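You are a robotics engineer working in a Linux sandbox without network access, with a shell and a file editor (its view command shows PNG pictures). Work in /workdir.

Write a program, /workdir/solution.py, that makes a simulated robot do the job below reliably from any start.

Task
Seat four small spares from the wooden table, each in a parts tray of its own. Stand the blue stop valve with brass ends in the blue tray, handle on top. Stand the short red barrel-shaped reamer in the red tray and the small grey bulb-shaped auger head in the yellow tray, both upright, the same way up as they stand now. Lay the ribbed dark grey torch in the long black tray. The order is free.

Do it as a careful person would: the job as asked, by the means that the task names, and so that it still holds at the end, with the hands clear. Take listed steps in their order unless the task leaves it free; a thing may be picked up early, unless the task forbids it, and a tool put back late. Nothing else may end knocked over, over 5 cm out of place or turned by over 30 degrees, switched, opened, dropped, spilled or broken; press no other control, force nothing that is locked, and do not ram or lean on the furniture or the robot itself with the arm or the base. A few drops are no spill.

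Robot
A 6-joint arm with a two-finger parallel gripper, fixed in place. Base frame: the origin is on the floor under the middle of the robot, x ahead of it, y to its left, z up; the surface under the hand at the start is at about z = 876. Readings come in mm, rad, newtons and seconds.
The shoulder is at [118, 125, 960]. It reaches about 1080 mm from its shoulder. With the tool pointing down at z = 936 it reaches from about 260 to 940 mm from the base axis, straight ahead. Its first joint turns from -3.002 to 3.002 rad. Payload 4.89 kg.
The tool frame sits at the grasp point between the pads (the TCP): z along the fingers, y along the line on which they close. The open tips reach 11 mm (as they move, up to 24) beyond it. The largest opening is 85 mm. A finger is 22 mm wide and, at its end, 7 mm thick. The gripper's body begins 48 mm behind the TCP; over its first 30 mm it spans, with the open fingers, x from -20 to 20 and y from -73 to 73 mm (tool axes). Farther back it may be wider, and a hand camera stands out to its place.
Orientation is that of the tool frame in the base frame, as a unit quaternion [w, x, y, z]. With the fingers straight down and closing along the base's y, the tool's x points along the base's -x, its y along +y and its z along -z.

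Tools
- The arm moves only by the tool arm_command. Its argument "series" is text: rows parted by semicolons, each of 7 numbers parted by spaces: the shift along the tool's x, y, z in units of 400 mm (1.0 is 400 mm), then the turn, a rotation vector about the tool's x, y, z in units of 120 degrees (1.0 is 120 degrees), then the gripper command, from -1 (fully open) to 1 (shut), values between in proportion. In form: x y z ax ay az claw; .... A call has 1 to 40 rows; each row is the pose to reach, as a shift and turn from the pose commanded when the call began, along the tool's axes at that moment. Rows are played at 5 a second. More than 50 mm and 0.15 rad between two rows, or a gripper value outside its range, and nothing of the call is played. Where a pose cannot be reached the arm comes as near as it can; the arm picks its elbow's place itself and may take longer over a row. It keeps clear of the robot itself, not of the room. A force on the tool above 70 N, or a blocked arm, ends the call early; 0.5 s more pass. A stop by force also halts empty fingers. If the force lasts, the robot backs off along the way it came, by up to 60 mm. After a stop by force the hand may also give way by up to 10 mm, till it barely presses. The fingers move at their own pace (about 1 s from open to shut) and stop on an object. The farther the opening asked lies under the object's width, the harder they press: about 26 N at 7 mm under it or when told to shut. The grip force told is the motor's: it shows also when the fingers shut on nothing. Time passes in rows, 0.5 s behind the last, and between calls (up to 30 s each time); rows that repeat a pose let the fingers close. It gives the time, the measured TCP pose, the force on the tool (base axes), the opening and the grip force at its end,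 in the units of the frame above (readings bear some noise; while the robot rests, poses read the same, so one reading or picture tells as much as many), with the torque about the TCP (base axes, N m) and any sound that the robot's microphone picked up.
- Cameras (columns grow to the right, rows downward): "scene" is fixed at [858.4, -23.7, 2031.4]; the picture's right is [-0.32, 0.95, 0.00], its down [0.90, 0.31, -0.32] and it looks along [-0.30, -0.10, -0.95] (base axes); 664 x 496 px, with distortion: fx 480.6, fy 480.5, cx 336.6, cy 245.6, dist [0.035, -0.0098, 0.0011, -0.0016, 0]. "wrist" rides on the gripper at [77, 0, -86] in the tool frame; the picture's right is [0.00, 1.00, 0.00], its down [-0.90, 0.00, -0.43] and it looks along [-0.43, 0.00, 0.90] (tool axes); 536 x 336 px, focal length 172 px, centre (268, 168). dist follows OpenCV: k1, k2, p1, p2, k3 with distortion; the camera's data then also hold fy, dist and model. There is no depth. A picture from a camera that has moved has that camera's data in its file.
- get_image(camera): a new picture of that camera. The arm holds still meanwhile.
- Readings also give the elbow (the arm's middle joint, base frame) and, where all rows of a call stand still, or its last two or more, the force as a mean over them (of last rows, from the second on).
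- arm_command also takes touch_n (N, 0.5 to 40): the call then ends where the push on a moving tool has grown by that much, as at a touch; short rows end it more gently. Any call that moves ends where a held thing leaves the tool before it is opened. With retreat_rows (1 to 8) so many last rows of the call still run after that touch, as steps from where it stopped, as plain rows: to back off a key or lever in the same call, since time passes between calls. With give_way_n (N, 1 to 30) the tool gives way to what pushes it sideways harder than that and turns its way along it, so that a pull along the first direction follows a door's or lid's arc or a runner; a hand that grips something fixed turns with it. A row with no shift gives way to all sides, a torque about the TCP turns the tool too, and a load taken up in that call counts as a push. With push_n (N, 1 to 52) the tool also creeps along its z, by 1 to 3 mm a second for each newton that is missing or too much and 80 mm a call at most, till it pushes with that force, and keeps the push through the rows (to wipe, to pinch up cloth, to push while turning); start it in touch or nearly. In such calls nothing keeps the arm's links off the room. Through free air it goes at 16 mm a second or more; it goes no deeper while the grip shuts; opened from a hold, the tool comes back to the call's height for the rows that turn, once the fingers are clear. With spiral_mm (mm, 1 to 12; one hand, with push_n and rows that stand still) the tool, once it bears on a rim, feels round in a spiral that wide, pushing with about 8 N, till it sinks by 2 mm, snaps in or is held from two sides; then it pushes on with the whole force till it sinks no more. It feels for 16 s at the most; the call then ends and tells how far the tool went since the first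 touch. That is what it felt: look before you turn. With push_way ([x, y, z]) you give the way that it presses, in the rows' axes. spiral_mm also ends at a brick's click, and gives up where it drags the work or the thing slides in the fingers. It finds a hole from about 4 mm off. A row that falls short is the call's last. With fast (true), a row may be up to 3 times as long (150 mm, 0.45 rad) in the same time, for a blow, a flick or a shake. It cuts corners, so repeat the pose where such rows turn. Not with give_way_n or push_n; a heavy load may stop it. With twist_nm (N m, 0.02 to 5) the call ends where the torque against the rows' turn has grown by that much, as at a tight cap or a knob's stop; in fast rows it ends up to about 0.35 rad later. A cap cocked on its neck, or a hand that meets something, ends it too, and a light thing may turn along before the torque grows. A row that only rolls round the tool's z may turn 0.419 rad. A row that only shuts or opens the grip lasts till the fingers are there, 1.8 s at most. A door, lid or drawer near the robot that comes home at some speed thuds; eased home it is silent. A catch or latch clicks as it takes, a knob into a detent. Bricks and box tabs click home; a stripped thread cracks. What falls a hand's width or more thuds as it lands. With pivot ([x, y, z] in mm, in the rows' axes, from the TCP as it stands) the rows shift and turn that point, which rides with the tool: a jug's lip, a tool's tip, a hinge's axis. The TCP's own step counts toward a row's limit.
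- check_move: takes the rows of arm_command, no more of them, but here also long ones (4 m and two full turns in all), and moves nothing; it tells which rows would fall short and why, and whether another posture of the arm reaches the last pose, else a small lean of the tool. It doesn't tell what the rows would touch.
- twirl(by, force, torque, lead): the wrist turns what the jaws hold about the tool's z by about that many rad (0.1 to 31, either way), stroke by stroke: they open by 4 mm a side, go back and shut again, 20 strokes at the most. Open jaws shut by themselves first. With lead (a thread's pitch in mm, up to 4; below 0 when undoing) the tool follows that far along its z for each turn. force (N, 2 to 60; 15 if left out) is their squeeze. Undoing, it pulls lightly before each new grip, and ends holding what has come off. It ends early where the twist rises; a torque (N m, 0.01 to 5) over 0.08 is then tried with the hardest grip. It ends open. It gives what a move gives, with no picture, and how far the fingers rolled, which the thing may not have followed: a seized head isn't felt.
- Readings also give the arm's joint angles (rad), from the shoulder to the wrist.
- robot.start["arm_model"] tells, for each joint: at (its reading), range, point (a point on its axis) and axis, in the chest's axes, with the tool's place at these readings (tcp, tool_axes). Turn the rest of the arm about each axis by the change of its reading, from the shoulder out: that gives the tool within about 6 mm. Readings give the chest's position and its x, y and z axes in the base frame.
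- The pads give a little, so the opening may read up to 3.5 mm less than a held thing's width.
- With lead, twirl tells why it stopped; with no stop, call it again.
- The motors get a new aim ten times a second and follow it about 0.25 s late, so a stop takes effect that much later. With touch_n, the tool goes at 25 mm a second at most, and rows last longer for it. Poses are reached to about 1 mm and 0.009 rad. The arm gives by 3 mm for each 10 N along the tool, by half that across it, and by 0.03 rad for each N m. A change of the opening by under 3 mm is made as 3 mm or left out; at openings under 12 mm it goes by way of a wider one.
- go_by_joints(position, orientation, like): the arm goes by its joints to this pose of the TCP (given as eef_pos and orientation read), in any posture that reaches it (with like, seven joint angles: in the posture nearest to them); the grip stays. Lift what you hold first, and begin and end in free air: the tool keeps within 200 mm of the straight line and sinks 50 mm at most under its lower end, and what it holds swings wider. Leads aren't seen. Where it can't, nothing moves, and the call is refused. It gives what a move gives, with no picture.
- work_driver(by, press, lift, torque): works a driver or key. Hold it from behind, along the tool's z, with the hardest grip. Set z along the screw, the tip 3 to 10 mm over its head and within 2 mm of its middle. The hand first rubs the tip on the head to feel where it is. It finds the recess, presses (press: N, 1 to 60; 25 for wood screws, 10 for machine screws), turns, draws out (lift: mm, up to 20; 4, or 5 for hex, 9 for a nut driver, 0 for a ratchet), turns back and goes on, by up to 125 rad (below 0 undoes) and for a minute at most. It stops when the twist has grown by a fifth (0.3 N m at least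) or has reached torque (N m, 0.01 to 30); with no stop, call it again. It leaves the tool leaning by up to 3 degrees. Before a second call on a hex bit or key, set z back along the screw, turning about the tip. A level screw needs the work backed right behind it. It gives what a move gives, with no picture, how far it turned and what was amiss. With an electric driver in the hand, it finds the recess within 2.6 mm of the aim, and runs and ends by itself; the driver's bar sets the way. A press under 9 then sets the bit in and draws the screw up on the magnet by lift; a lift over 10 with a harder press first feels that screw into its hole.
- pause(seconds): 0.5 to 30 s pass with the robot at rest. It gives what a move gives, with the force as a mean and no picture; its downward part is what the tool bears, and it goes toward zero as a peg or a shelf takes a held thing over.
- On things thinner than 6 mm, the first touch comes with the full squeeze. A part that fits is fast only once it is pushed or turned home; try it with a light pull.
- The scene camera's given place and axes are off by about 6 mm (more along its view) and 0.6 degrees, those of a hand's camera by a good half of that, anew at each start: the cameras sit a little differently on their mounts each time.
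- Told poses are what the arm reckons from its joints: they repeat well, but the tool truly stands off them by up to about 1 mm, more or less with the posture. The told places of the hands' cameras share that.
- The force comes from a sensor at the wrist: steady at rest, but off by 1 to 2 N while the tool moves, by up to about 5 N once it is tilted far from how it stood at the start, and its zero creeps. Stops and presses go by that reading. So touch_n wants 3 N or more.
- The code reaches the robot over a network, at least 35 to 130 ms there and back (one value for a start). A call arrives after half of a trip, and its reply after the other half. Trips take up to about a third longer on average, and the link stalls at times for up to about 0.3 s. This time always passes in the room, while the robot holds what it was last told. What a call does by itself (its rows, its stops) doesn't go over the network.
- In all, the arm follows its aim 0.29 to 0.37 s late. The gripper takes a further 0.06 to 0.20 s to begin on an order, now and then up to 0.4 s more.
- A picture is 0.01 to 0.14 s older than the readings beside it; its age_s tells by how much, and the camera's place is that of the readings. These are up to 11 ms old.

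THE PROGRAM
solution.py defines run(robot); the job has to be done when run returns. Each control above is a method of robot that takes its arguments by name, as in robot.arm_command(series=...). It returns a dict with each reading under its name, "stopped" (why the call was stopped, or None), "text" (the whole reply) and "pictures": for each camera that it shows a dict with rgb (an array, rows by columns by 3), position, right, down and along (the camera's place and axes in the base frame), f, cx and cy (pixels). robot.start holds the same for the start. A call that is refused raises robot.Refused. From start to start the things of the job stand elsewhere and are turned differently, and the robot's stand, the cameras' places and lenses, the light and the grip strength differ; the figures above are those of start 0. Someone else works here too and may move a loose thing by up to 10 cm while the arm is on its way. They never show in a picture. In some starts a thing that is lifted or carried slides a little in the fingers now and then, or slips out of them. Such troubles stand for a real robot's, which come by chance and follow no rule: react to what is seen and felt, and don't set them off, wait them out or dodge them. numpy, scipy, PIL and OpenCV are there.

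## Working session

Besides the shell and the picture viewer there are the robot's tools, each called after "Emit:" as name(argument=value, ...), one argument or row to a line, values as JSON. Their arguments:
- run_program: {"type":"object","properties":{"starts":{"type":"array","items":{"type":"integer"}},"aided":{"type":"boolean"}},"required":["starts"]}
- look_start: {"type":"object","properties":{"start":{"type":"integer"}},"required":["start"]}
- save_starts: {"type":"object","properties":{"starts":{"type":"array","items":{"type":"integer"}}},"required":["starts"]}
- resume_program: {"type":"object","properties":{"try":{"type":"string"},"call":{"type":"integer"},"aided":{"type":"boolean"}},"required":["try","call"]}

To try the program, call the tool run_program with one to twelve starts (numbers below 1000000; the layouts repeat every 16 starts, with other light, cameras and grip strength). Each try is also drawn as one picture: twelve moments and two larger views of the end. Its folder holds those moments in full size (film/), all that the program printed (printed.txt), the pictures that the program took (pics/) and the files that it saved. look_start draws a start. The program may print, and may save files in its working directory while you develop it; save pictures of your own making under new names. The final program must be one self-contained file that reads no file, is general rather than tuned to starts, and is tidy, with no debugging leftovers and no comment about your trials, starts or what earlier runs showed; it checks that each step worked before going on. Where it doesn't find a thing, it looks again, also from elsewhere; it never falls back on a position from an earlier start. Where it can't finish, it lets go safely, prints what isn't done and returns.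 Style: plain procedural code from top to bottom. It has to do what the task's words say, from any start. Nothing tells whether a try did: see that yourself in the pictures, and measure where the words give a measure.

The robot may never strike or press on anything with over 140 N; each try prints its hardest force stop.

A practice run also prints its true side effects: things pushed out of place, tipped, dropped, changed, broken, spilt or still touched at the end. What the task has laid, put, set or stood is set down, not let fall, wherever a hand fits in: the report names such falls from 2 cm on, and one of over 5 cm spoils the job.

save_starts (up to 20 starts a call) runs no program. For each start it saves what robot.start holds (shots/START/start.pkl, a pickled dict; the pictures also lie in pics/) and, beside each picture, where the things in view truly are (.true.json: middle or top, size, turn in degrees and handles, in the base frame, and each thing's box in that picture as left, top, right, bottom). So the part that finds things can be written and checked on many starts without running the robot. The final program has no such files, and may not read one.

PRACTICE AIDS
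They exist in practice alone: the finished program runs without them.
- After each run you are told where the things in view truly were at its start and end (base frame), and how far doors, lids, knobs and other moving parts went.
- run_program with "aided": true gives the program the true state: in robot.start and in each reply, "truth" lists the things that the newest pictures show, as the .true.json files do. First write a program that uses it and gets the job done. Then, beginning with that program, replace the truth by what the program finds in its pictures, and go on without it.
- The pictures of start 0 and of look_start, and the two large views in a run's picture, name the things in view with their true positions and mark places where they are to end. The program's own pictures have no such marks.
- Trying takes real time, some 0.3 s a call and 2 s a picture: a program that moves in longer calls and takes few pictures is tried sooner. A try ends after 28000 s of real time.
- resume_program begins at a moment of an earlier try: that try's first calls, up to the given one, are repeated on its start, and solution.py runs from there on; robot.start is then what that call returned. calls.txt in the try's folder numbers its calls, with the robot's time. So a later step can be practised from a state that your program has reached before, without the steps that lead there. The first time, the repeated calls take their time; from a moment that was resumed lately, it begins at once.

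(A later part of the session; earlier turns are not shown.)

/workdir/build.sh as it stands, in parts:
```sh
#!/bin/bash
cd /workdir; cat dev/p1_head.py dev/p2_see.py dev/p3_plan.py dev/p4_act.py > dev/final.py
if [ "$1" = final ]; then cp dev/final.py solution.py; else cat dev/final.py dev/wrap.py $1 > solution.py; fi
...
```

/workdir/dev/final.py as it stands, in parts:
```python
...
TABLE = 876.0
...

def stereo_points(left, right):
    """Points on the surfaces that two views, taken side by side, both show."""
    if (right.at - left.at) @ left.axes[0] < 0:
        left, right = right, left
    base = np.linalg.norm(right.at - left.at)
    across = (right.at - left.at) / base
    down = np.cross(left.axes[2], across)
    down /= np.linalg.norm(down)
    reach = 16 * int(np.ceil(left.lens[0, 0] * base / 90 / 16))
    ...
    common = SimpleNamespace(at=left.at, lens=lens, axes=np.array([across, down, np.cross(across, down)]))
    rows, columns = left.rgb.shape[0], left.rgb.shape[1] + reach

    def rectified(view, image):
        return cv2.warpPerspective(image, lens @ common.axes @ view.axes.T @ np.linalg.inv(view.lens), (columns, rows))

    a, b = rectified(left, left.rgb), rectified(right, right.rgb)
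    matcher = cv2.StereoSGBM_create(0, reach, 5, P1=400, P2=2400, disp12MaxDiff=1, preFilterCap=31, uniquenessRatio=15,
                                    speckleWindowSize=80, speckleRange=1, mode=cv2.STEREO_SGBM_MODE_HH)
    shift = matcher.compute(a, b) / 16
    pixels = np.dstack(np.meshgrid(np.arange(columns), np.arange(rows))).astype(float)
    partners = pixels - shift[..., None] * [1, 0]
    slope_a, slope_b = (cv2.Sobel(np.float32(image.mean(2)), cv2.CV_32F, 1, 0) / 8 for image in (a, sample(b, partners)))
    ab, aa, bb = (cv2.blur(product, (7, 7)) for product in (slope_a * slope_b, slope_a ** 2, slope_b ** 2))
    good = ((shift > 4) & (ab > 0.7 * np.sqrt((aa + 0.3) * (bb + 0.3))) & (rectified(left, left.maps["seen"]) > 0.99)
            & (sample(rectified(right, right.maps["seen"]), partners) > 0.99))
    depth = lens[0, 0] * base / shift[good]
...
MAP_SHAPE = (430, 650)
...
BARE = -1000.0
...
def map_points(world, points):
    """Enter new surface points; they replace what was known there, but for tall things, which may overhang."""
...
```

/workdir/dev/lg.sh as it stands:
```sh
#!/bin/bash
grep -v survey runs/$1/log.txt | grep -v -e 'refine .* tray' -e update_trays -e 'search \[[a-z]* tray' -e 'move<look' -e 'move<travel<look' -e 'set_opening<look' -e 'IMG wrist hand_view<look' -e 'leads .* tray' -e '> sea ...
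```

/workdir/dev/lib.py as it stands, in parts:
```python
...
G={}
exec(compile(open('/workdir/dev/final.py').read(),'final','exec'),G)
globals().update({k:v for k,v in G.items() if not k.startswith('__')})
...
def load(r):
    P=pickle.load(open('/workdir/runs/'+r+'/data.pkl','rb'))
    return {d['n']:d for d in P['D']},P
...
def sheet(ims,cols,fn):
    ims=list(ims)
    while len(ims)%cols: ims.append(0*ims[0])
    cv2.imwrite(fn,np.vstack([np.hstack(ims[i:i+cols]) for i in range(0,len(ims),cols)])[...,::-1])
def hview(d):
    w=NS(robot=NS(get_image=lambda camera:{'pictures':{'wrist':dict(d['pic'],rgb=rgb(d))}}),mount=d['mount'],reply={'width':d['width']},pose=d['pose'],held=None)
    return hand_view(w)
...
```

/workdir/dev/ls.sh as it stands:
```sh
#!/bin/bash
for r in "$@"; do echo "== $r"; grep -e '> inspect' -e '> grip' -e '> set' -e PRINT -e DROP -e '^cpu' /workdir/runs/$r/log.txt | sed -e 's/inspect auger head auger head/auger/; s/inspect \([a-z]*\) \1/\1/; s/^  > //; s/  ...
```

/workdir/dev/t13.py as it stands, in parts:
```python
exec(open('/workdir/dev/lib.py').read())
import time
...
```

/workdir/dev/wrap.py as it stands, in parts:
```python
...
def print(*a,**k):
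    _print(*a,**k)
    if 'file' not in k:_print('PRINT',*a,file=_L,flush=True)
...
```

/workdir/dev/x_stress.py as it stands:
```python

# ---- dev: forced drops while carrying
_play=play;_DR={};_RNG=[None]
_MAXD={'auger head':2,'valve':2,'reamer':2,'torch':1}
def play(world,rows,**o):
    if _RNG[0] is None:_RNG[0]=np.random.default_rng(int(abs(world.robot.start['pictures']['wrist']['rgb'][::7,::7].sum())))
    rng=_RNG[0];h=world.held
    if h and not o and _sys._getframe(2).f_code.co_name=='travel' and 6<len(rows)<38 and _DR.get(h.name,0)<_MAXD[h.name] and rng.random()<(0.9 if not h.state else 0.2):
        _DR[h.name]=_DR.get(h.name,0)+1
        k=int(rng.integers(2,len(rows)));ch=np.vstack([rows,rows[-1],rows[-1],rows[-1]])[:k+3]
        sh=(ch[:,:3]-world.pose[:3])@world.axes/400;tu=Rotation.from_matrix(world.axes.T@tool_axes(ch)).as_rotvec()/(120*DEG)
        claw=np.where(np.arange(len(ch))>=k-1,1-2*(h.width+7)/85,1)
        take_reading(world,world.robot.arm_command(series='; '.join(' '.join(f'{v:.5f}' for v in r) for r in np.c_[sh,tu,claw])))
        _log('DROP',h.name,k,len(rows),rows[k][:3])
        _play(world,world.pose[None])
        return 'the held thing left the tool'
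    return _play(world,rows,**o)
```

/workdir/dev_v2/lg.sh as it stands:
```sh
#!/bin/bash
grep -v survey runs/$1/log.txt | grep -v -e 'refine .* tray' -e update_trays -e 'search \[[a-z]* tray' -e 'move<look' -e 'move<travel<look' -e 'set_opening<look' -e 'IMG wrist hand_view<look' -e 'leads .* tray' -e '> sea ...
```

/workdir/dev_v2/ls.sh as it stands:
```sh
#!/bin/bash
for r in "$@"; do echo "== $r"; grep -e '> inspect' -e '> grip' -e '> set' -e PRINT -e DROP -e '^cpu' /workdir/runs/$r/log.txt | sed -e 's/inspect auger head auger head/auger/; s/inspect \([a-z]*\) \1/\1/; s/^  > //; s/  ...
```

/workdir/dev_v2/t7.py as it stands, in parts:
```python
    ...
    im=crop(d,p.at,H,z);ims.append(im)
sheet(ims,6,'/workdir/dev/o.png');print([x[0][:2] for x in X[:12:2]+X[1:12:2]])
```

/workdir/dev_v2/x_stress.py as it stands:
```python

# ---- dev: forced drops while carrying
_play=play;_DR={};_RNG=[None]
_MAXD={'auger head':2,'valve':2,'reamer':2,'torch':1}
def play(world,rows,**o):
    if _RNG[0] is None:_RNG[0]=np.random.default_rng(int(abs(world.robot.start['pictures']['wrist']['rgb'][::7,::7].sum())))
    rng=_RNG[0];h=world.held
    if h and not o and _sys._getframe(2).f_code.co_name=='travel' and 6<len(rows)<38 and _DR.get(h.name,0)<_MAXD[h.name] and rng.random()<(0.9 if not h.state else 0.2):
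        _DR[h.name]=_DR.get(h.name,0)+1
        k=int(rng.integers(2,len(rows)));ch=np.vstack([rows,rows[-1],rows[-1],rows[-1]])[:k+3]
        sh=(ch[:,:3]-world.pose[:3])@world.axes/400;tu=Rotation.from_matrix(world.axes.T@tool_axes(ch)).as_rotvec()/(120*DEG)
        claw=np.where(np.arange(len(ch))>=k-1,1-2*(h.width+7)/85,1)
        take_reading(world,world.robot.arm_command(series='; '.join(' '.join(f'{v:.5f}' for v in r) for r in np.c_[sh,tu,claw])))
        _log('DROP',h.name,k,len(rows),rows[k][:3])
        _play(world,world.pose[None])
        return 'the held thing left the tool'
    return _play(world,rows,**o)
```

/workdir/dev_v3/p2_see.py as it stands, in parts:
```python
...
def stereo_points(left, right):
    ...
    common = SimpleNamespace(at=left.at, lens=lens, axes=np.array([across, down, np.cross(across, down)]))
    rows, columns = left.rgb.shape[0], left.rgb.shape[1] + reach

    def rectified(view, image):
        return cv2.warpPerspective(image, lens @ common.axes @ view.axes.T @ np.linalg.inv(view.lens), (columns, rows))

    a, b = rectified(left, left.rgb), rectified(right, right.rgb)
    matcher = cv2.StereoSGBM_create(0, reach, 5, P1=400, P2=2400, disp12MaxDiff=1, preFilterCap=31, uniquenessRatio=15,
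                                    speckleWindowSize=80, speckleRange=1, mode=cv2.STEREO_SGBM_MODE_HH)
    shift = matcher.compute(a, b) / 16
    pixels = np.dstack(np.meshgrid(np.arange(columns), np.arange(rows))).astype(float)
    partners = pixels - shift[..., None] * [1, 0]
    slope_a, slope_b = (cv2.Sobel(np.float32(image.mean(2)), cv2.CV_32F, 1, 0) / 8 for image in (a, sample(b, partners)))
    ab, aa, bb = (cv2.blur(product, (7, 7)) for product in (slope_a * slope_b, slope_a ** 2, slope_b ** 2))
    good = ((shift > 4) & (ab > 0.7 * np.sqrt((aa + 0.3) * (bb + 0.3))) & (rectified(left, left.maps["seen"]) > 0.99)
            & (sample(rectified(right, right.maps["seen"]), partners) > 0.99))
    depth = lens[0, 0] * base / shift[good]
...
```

```bash
cd /workdir; dev/ls.sh 015_start7 015_start18 015_start24 015_start1 015_start4
```

```text
== 015_start7
auger s0 0.60 at [669 -109 902] yaw 0 err [0 -0] z910 t0
grip [669 -109 903] [140 10 0 ] space 21 open 59 r True
set [667 -288 907] [120 10 0 ] space 18 state 0 True
PRINT auger: it slipped out of the fingers
auger s1 0.62 at [675 -344 898] yaw 288 err [-3 6] z896 t108
auger s1 0.62 at [675 -343 898] yaw 286 err [-3 7] z896 t108
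grip [674 -341 904] [-73 0 0 ] space 18 open 59 r False
set [644 -23 901] [-83 -0 0 ] space 24 state 1 False
auger s1 0.72 at [647 -28 894] yaw 277 err [0 5] z892 t107
grip [647 -33 902 ] [96 45 0 ] space 16 open 59 r True
PRINT auger: it is no longer where it was seen
auger s1 0.71 at [646 -25 894] yaw 275 err [-1 8] z892 t107
grip [646 -34 906 ] [95 45 0 ] space 12 open 59 r True
set [652 -13 906] [57 -63 -0 ] space 18 state 0 False
auger s0 0.70 at [646 -24 902 ] yaw 0 err [1 0] z910 t0
grip [646 -24 901] [57 0 0 ] space 24 open 59 r True
PRINT auger: it slid in the fingers
set [677 -309 906 ] [45 -0 0 ] space 18 state 0 True
auger s0 0.54 at [678 -309 906 ] yaw 0 err [1 -0 ] z914 t0
valve s0 0.61 at [915 49 898 ] yaw 97 err [-0 -0] z908 t0
grip [915 49 939 ] [96 0 0 ] space 24 open 48 r True
PRINT valve: the fingers did not close on it
valve s0 0.65 at [927 -10 898 ] yaw 97 err [0 1] z908 t0
valve s0 0.61 at [927 -11 898 ] yaw 97 err [0 0] z908 t0
grip [926 -9 940] [96 -10 0 ] space 24 open 48 r True
set [416 -76 944] [102 -10 0 ] space 24 state 0 True
valve s0 0.50 at [415 -78 902 ] yaw 101 err [-2 0] z912 t0
reamer s0 0.90 at [911 164 901] yaw 0 err [0 -0] z901 t0
grip [911 164 902] [130 0 0 ] space 24 open 70 r True
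set [433 164 906] [127 -0 0 ] space 18 state 0 True
reamer s0 0.63 at [433 163 905] yaw 0 err [-0 -0] z905 t0
torch s0 0.81 at [712 -537 895] yaw 229 err [-0 0] z895 t4
grip [710 -539 903] [49 -10 0] space 6 open 52 r True
PRINT torch: it slipped out of the fingers
torch s0 0.45 at [433 -397 931] yaw 237 err [6 -2] z931 t18
torch s0 0.47 at [425 -392 931] yaw 225 err [-1 2] z931 t18
grip [423 -395 937] [45 0 0] space 24 open 52 r True
set [429 -401 938] [41 0 0 ] space 24 state 0 True
torch s0 0.49 at [431 -399 931] yaw 222 err [0 0] z931 t18
auger s0 0.51 at [678 -309 906 ] yaw 0 err [1 -0 ] z914 t0
valve s0 0.55 at [419 -78 902 ] yaw 106 err [1 0] z912 t0
reamer s0 0.65 at [435 164 905] yaw 0 err [1 0] z905 t0
torch s0 0.48 at [430 -397 931] yaw 226 err [-0 2] z931 t18
PRINT All four parts are seated.
cpu 198.74093054
== 015_start18
auger s0 0.56 at [558 -152 902 ] yaw 0 err [-1 -0] z910 t0
grip [559 -152 903] [-15 -10 0 ] space 9 open 59 r True
set [678 -316 908] [-14 -10 0 ] space 24 state 0 True
PRINT auger: it slipped out of the fingers
auger s1 0.59 at [730 -348 898] yaw 330 err [-3 3] z896 t108
auger s1 0.41 at [727 -348 898] yaw 333 err [-6 3] z896 t108
auger s1 0.48 at [727 -344 898] yaw 334 err [-6 7] z896 t108
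inspect auger None
  x2
auger s1 0.62 at [727 -347 898] yaw 331 err [-6 4] z896 t108
auger s1 0.43 at [728 -344 898] yaw 333 err [-5 7] z896 t108
grip [722 -340 911] [-27 25 0 ] space 9 open 59 r False
set [621 -17 907] [-100 25 -0 ] space 24 state 1 False
auger s1 0.74 at [618 -27 894] yaw 251 err [2 5] z892 t108
grip [618 -36 914 ] [71 45 18] space 14 open 59 r True
PRINT auger: it is no longer where it was seen
auger s1 0.76 at [618 -24 894] yaw 252 err [2 8] z892 t108
grip [618 -33 914 ] [72 45 18 ] space 13 open 59 r True
set [623 20 904 ] [79 -63 -0 ] space 16 state 0 False
auger s0 0.73 at [616 -1 902 ] yaw 0 err [0 0] z910 t0
grip [616 -1 901] [69 0 0 ] space 24 open 59 r True
set [679 -307 906] [45 -0 0 ] space 24 state 0 True
auger s0 0.53 at [680 -307 906 ] yaw 0 err [1 0] z914 t0
valve s0 0.65 at [696 -125 898 ] yaw 79 err [1 0 ] z908 t0
grip [696 -125 939 ] [79 0 0] space 24 open 48 r True
PRINT valve: it slipped out of the fingers
valve s0 0.72 at [638 -116 898 ] yaw 79 err [-0 0] z908 t0
grip [638 -116 939 ] [79 0 0] space 24 open 48 r True
set [418 -82 942] [72 -0 0 ] space 24 state 0 True
valve s0 0.49 at [420 -82 902 ] yaw 74 err [1 -0 ] z912 t0
reamer s0 0.87 at [870 128 901] yaw 0 err [-0 -0 ] z901 t0
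grip [870 128 902] [38 0 0 ] space 18 open 70 r True
set [427 200 906] [51 -0 0 ] space 18 state 0 False
reamer s0 0.64 at [428 200 905] yaw 0 err [0 0] z905 t0
torch s0 0.79 at [713 -537 895] yaw 229 err [0 1 ] z895 t4
grip [710 -540 901] [49 0 0] space 24 open 52 r True
PRINT torch: it slipped out of the fingers
torch s0 0.84 at [659 -494 895] yaw 222 err [0 0] z895 t54
grip [656 -497 902] [42 5 0 ] space 18 open 52 r True
PRINT torch: it slipped out of the fingers
torch s0 0.67 at [654 -455 895] yaw 204 err [1 0] z895 t126
grip [641 -465 912] [-155 -35 -12 ] space 3 open 52 r False
set [418 -406 949] [-153 -35 0 ] space 18 state 0 True
torch s0 0.50 at [432 -406 931] yaw 205 err [-1 -2 ] z931 t126
auger s0 0.53 at [678 -310 906 ] yaw 0 err [-0 -2] z914 t0
valve s0 0.50 at [420 -85 902 ] yaw 74 err [1 -3] z912 t0
reamer s0 0.64 at [427 198 905] yaw 0 err [-0 -2 ] z905 t0
torch s0 0.55 at [433 -406 931] yaw 205 err [-0 -2] z931 t126
PRINT All four parts are seated.
cpu 208.656883329
== 015_start24
auger s0 0.69 at [623 -44 902 ] yaw 0 err [-0 0] z910 t0
grip [623 -44 901] [125 0 0 ] space 24 open 59 r True
set [686 -360 906] [50 -0 0 ] space 18 state 0 True
auger s0 0.51 at [684 -362 906 ] yaw 0 err [-1 -1] z914 t0
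valve s0 0.60 at [914 -100 898 ] yaw 91 err [-1 -0] z908 t0
grip [914 -100 939 ] [91 0 0 ] space 24 open 48 r True
PRINT valve: the fingers did not close on it
valve s0 0.69 at [899 -21 898 ] yaw 91 err [-1 -0] z908 t0
valve s0 0.70 at [899 -21 898 ] yaw 91 err [-1 -0] z908 t0
grip [899 -21 939 ] [91 0 0 ] space 24 open 48 r True
set [418 -127 943] [96 -0 0 ] space 24 state 0 True
valve s0 0.52 at [417 -127 902 ] yaw 97 err [-1 -0] z912 t0
reamer s0 0.85 at [875 76 901] yaw 0 err [-0 -0] z901 t0
grip [875 76 902] [45 0 0] space 18 open 70 r True
set [431 114 906] [41 -0 0] space 18 state 0 True
reamer s0 0.63 at [430 112 905] yaw 0 err [-1 -1] z905 t0
torch s0 0.73 at [712 -588 895] yaw 230 err [-1 -0] z895 t4
grip [709 -591 902] [50 -5 0 ] space 24 open 52 r True
set [426 -452 938] [48 -5 0 ] space 24 state 0 True
torch s0 0.47 at [428 -451 931] yaw 228 err [-1 -2] z931 t4
auger s0 0.49 at [684 -363 906 ] yaw 0 err [-1 -2] z914 t0
valve s0 0.56 at [417 -129 902 ] yaw 100 err [-1 -2] z912 t0
reamer s0 0.65 at [429 111 905] yaw 0 err [-1 -2] z905 t0
torch s0 0.50 at [428 -451 931] yaw 229 err [-1 -2] z931 t4
PRINT All four parts are seated.
cpu 168.904601322
== 015_start1
auger s0 0.65 at [604 -13 902 ] yaw 0 err [0 0] z910 t0
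grip [604 -13 901] [138 0 0 ] space 18 open 59 r True
set [675 -358 906] [116 -0 0 ] space 18 state 0 True
auger s0 0.57 at [675 -357 906 ] yaw 0 err [-0 0] z914 t0
valve s0 0.63 at [892 -7 898 ] yaw 166 err [-0 0 ] z908 t0
grip [892 -7 939 ] [-13 0 0 ] space 24 open 48 r True
set [421 -123 942] [-8 -0 0 ] space 24 state 0 True
valve s0 0.53 at [422 -120 902 ] yaw 170 err [0 2] z912 t0
reamer s0 0.86 at [911 216 901] yaw 0 err [1 1] z901 t0
grip [911 216 903] [-146 -5 0 ] space 18 open 70 r True
set [420 107 908] [-140 -5 0] space 22 state 0 True
PRINT reamer: it slipped out of the fingers
reamer s0 0.67 at [419 106 905] yaw 0 err [1 1] z905 t0
grip [419 106 907] [-105 -5 0 ] space 20 open 70 r True
set [419 106 907] [-110 -5 0 ] space 20 state 0 True
reamer s0 0.66 at [420 106 905] yaw 0 err [1 1] z905 t0
torch s0 0.80 at [712 -588 895] yaw 230 err [-0 -0 ] z895 t4
grip [710 -591 901] [-129 0 0 ] space 24 open 52 r True
set [427 -450 938] [-126 -0 -0 ] space 24 state 0 False
torch s0 0.46 at [437 -449 931] yaw 255 err [7 -2] z931 t4
auger s0 0.56 at [677 -357 906 ] yaw 0 err [1 0] z914 t0
valve s0 0.53 at [423 -122 902 ] yaw 168 err [1 0] z912 t0
reamer s0 0.68 at [420 106 905] yaw 0 err [1 1] z905 t0
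torch s0 0.52 at [428 -444 931] yaw 237 err [-1 2] z931 t4
PRINT All four parts are seated.
cpu 164.662325878
== 015_start4
auger s0 0.61 at [580 -40 902 ] yaw 0 err [0 0] z910 t0
grip [581 -41 903] [-34 -10 0] space 18 open 59 r True
set [667 -371 907] [-33 -10 0 ] space 24 state 0 True
auger s0 0.52 at [665 -371 906 ] yaw 0 err [-1 -0] z914 t0
valve s0 0.61 at [891 65 898 ] yaw 23 err [-0 0] z908 t0
grip [891 65 939 ] [-156 0 0 ] space 24 open 48 r True
PRINT valve: it slid in the fingers
set [419 -125 942] [-154 -0 0 ] space 24 state 0 True
valve s0 0.49 at [420 -122 902 ] yaw 22 err [1 -0] z912 t0
reamer s0 0.89 at [879 176 901] yaw 0 err [0 0] z901 t0
grip [879 176 902] [-98 0 0 ] space 18 open 70 r True
set [408 102 906] [-139 -0 0 ] space 18 state 0 True
reamer s0 0.69 at [407 104 905] yaw 0 err [-1 1] z905 t0
torch s0 0.81 at [712 -588 895] yaw 230 err [-0 0 ] z895 t4
grip [710 -591 901] [-129 0 0 ] space 24 open 52 r True
set [426 -453 937] [-126 -0 -0 ] space 24 state 0 False
torch s0 0.50 at [427 -448 931] yaw 236 err [-1 1] z931 t4
auger s0 0.54 at [667 -369 906 ] yaw 0 err [0 1] z914 t0
valve s0 0.48 at [418 -120 902 ] yaw 26 err [-0 1] z912 t0
reamer s0 0.68 at [407 103 905] yaw 0 err [-1 0] z905 t0
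torch s0 0.52 at [427 -449 931] yaw 235 err [-1 0] z931 t4
PRINT All four parts are seated.
cpu 160.375744315
```

```bash
cd /workdir; dev/lg.sh 015_start24 190 | grep -n -B8 -A6 "did not close"; dev/lg.sh 015_start7 190 | grep -B8 -A3 "did not close";  dev/lg.sh 015_start7 190 | grep -B5 -A1 "no longer"; dev/lg.sh 015_start18 190 | grep -B5 -A1 "no longer"
```

```text
68-  > inspect valve valve s0 0.60 at [ 914.  -100.5  898. ] yaw 91 err [-1.  -0.5] z908 t0
69-  > grip pose [ 914.  -100.5  939. ] [91.3  0.   0. ] space 24.0 lift 67 open 48.0 rights True
70-51 arm move<travel<pick_up<pick_up t141.9 [913.8, -100.9, 1007.2] w 48.4 g 0.0 F [0.1, 0.5, 0.8] 
71-52 IMG wrist pick_up valve:[915.0, -100.0, 908.0] y-90 t0 reamer:[876.0, 77.0, 901.0] y-125 t0
72-  > refine valve s0 0.56 at [ 914.5 -101.   898. ] yaw 90 err [-0.5 -1. ] z908 t0
73-53 arm feel_down<pick_up t147.1 [914.1, -100.1, 938.9] w 48.4 g 0.1 F [-0.1, -0.2, 0.9] 
74-54 arm set_opening<pick_up t149.2 [914.1, -100.1, 939.0] w 0.0 g 29.4 F [-0.1, -0.3, 1.0]  
75-55 arm set_opening<pick_up t151.8 [914.1, -100.1, 939.0] w 48.0 g 0.1 F [-0.2, -0.1, 0.9]  
76:PRINT valve: the fingers did not close on it
77-  > refine valve s0 0.59 at [899.  -21.1 898. ] yaw 91 err [-1.  -0.1] z908 t0
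78-  > refine valve s1 0.37 at [898.5 -21.5 898. ] yaw 271 err [-1.5 -0.5] z908 t0
79-  > refine valve s1 0.38 at [898.5 -21.  898. ] yaw 91 err [-1.5  0. ] z908 t0
80-  > refine valve s2 0.37 at [898.1 -21.1 897.8] yaw 270 err [-1.9 -0.1] z908 t0
81-  > refine valve s2 0.37 at [898.8 -21.1 897.8] yaw 91 err [-1.2 -0.1] z908 t0
82-  > refine valve s3 0.27 at [899.8 -16.1 925.9] yaw 79 err [-0.2  4.9] z908 t0
  > inspect valve valve s0 0.61 at [915.9  49.8 898. ] yaw 97 err [-0.1 -0.2] z908 t0
  > grip pose [915.9  49.8 939. ] [96.7  0.   0. ] space 24.0 lift 67 open 48.0 rights True
109 arm move<travel<pick_up<pick_up t304.1 [916.2, 49.9, 1006.2] w 47.9 g 0.0 F [0.0, -0.2, 0.0] 
110 IMG wrist pick_up valve:[916.0, 50.0, 908.0] y97 t0 reamer:[911.0, 165.0, 901.0] y16 t0
  > refine valve s0 0.60 at [916.4  50.8 898. ] yaw 98 err [0.4 0.8] z908 t0
111 arm feel_down<pick_up t309.6 [916.0, 49.9, 938.6] w 47.9 g 0.1 F [0.2, -1.5, 0.0] 
112 arm set_opening<pick_up t311.8 [916.1, 49.7, 938.7] w 0.0 g 27.6 F [0.2, -1.5, 0.0]  
113 arm set_opening<pick_up t314.6 [916.1, 49.8, 938.7] w 47.9 g 0.1 F [0.3, -1.5, 0.2]  
PRINT valve: the fingers did not close on it
  > refine valve s0 0.65 at [927.  -10.9 898. ] yaw 97 err [0.  1.1] z908 t0
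  > refine valve s1 0.42 at [926.7 -11.  898. ] yaw 278 err [-0.3  1. ] z908 t0
  > refine valve s1 0.43 at [927.4 -11.  898. ] yaw 97 err [0.4 1. ] z908 t0
  > grip pose [647.7 -33.5 902. ] [96.7 45.   0. ] space 16.8 lift 52 open 59.0 rights True
64 arm move<travel<pick_up<pick_up t179.6 [643.1, -56.9, 1070.4] w 59.2 g 0.0 F [0.3, -1.1, -1.2] 
65 arm move<travel<pick_up<pick_up t185.8 [647.7, -33.2, 954.2] w 59.2 g 0.0 F [-0.4, -0.5, 0.6] 
66 IMG wrist pick_up auger head:[647.0, -34.0, 892.0] y-174 t107
  > refine auger head s1 0.47 at [644.7 -18.2 894.6] yaw 274 err [-2.3 15.8] z892 t107
PRINT auger head: it is no longer where it was seen
  > refine auger head s0 0.32 at [645.7 -21.2 902. ] yaw 0 err [-1.3 12.8] z892 t107
  > grip pose [618.9 -36.9 914. ] [71. 45. 18.] space 14.6 lift 52 open 59.0 rights True
84 arm move<travel<pick_up<pick_up t236.8 [629.6, -63.1, 1022.4] w 59.2 g 0.1 F [-0.5, -0.4, 0.0] 
85 arm move<travel<pick_up<pick_up t243.3 [634.7, -42.3, 966.1] w 59.2 g 0.0 F [0.2, 1.9, -0.2] 
86 IMG wrist pick_up valve:[695.0, -125.0, 908.0] y-101 t0 auger head:[616.0, -33.0, 892.0] y-7 t108
  > refine auger head s1 0.47 at [621.7 -17.2 894.6] yaw 252 err [ 5.7 15.8] z892 t108
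PRINT auger head: it is no longer where it was seen
  > refine auger head s0 0.31 at [621.2 -13.7 902. ] yaw 0 err [ 5.2 19.3] z892 t108
```

```bash
cd /workdir; cat > dev/t15.py <<'E'
exec(open('/workdir/dev/lib.py').read())
import time
src=open('/workdir/dev/final.py').read()
fs={}
for m in ('MODE_HH','MODE_SGBM','MODE_SGBM_3WAY'):
    g={};exec(src.replace('STEREO_SGBM_MODE_HH','STEREO_SGBM_'+m),g);fs[m]=g['stereo_points']
ims=[]
for r in ('015_start12','015_start18'):
    D,P=load(r)
    ds=[d for d in D.values() if 'look' in d['who']]
    prs=list(zip(ds[0::2],ds[1::2]))[:12]
    W={m:NS(heights=np.full(MAP_SHAPE,BARE,np.float32)) for m in fs}
    for a,b in prs:
        v=[hview(a),hview(b)];o=[]
        for m,f in fs.items():
            t=time.time();p=f(*v);o.append('%6d low%4d hi%4d %.2f'%(len(p),((p[:,2]<TABLE-12)&(p[:,0]<950)&(p[:,0]>330)&(abs(p[:,1]+200)<450)).sum(),(p[:,2]>TABLE+125).sum(),time.time()-t))
            if 'survey' in a['who']: map_points(W[m],p)
        print(' | '.join(o))
    for m in fs:
        h=W[m].heights[60:360,100:520];im=cv2.applyColorMap(np.uint8(np.clip((h-TABLE+15)*1.7,0,255)),cv2.COLORMAP_TURBO);im[h==BARE]=0;ims.append(im[...,::-1])
sheet(ims,3,'dev/o.png')
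E
python3 dev/t15.py
```

```text
 44970 low1810 hi 402 0.46 |  44433 low1367 hi 542 0.29 |  44720 low1570 hi 512 0.28
 33016 low 350 hi   0 0.36 |  33127 low 201 hi   0 0.26 |  33087 low 395 hi   0 0.22
 22210 low 778 hi   0 0.36 |  22318 low 600 hi   0 0.31 |  22433 low 641 hi   0 0.27
 49544 low 649 hi5560 0.37 |  50347 low 430 hi5685 0.25 |  50140 low 508 hi5611 0.21
 69449 low 215 hi   0 0.37 |  69207 low 135 hi   0 0.31 |  69239 low 202 hi   0 0.30
 79121 low  39 hi1242 0.36 |  78491 low  21 hi1266 0.31 |  78605 low  27 hi1211 0.30
 87111 low  18 hi   0 0.37 |  86522 low  13 hi   0 0.34 |  87346 low  18 hi   0 0.29
 53023 low  74 hi   0 0.26 |  53162 low  80 hi   0 0.21 |  52857 low 135 hi   0 0.20
 86313 low  12 hi   0 0.37 |  85968 low  10 hi   0 0.30 |  86023 low  19 hi   0 0.28
 40210 low  26 hi   0 0.26 |  39388 low  33 hi   0 0.23 |  39554 low  17 hi   0 0.19
 87941 low  31 hi  11 0.35 |  87591 low  28 hi   0 0.29 |  87462 low  34 hi  14 0.28
 49381 low  56 hi   0 0.26 |  48943 low  87 hi   0 0.22 |  47916 low  49 hi   0 0.20
 35830 low 488 hi   0 0.34 |  35165 low 375 hi   0 0.24 |  35426 low 478 hi   0 0.20
 25153 low1571 hi   0 0.26 |  24670 low1320 hi  16 0.20 |  25286 low1676 hi   0 0.18
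 19410 low 235 hi   0 0.30 |  19202 low 111 hi   0 0.25 |  19201 low 162 hi   0 0.23
 49360 low  16 hi5043 0.32 |  48592 low  18 hi4932 0.24 |  49027 low  41 hi4862 0.21
 66662 low 177 hi 864 0.37 |  66431 low  99 hi 912 0.29 |  66705 low 176 hi 902 0.25
 75560 low  45 hi1123 0.32 |  75002 low  27 hi1211 0.26 |  74714 low  17 hi1193 0.23
 61032 low   8 hi   0 0.26 |  60611 low  20 hi   0 0.22 |  60418 low  36 hi   0 0.20
 54241 low 640 hi   0 0.27 |  54655 low 513 hi   0 0.22 |  54745 low 680 hi   0 0.20
 53750 low   0 hi1244 0.24 |  52378 low  24 hi1027 0.22 |  52645 low   7 hi1163 0.21
 56640 low  42 hi  73 0.24 |  56400 low  26 hi  78 0.22 |  56648 low  74 hi  71 0.19
 46320 low   3 hi 307 0.24 |  45856 low   0 hi 250 0.20 |  45830 low   0 hi 321 0.19
 71012 low  66 hi   0 0.28 |  70331 low 244 hi   0 0.26 |  70732 low 249 hi   0 0.24
```

View /workdir/dev/o.png

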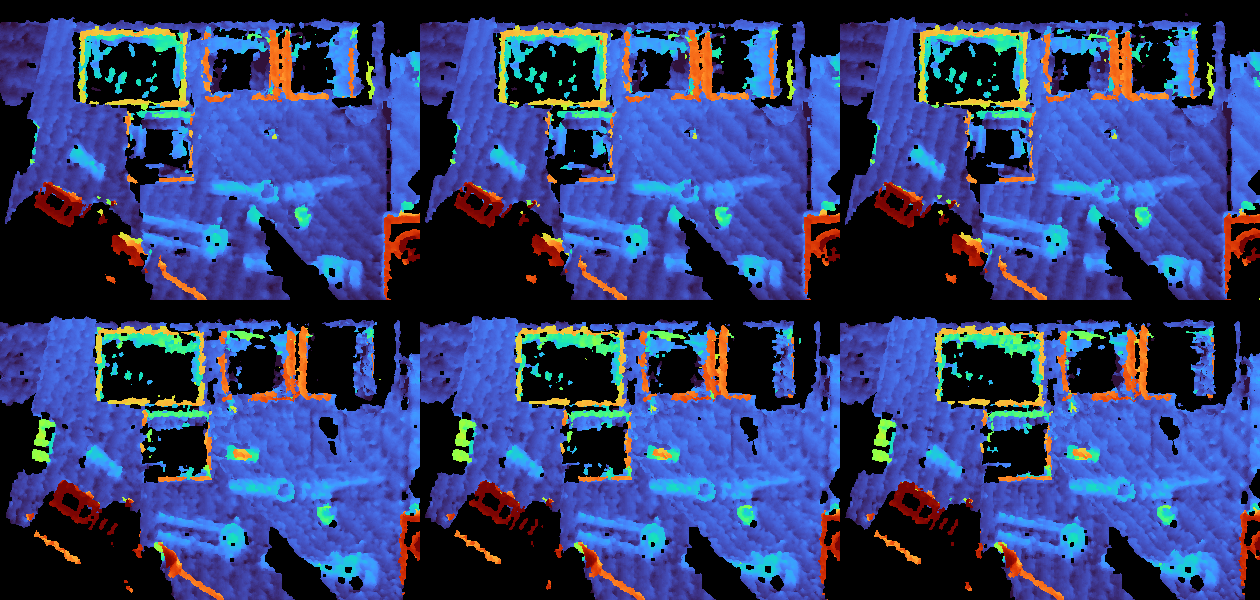

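```bash
cd /workdir; python3 - <<'E'
p='dev/p2_see.py';s=open(p).read()
old="speckleWindowSize=80, speckleRange=1, mode=cv2.STEREO_SGBM_MODE_HH)"
assert old in s
open(p,'w').write(s.replace(old,"speckleWindowSize=80, speckleRange=1)"))
E
./build.sh dev/x_stress.py; python3 dev/t14.py | head -3
```

```text
1368 solution.py
load 104 104 0.5
done 292 204 46.6
blue tray [ 424.9 -122.4  876. ] 0.88
```

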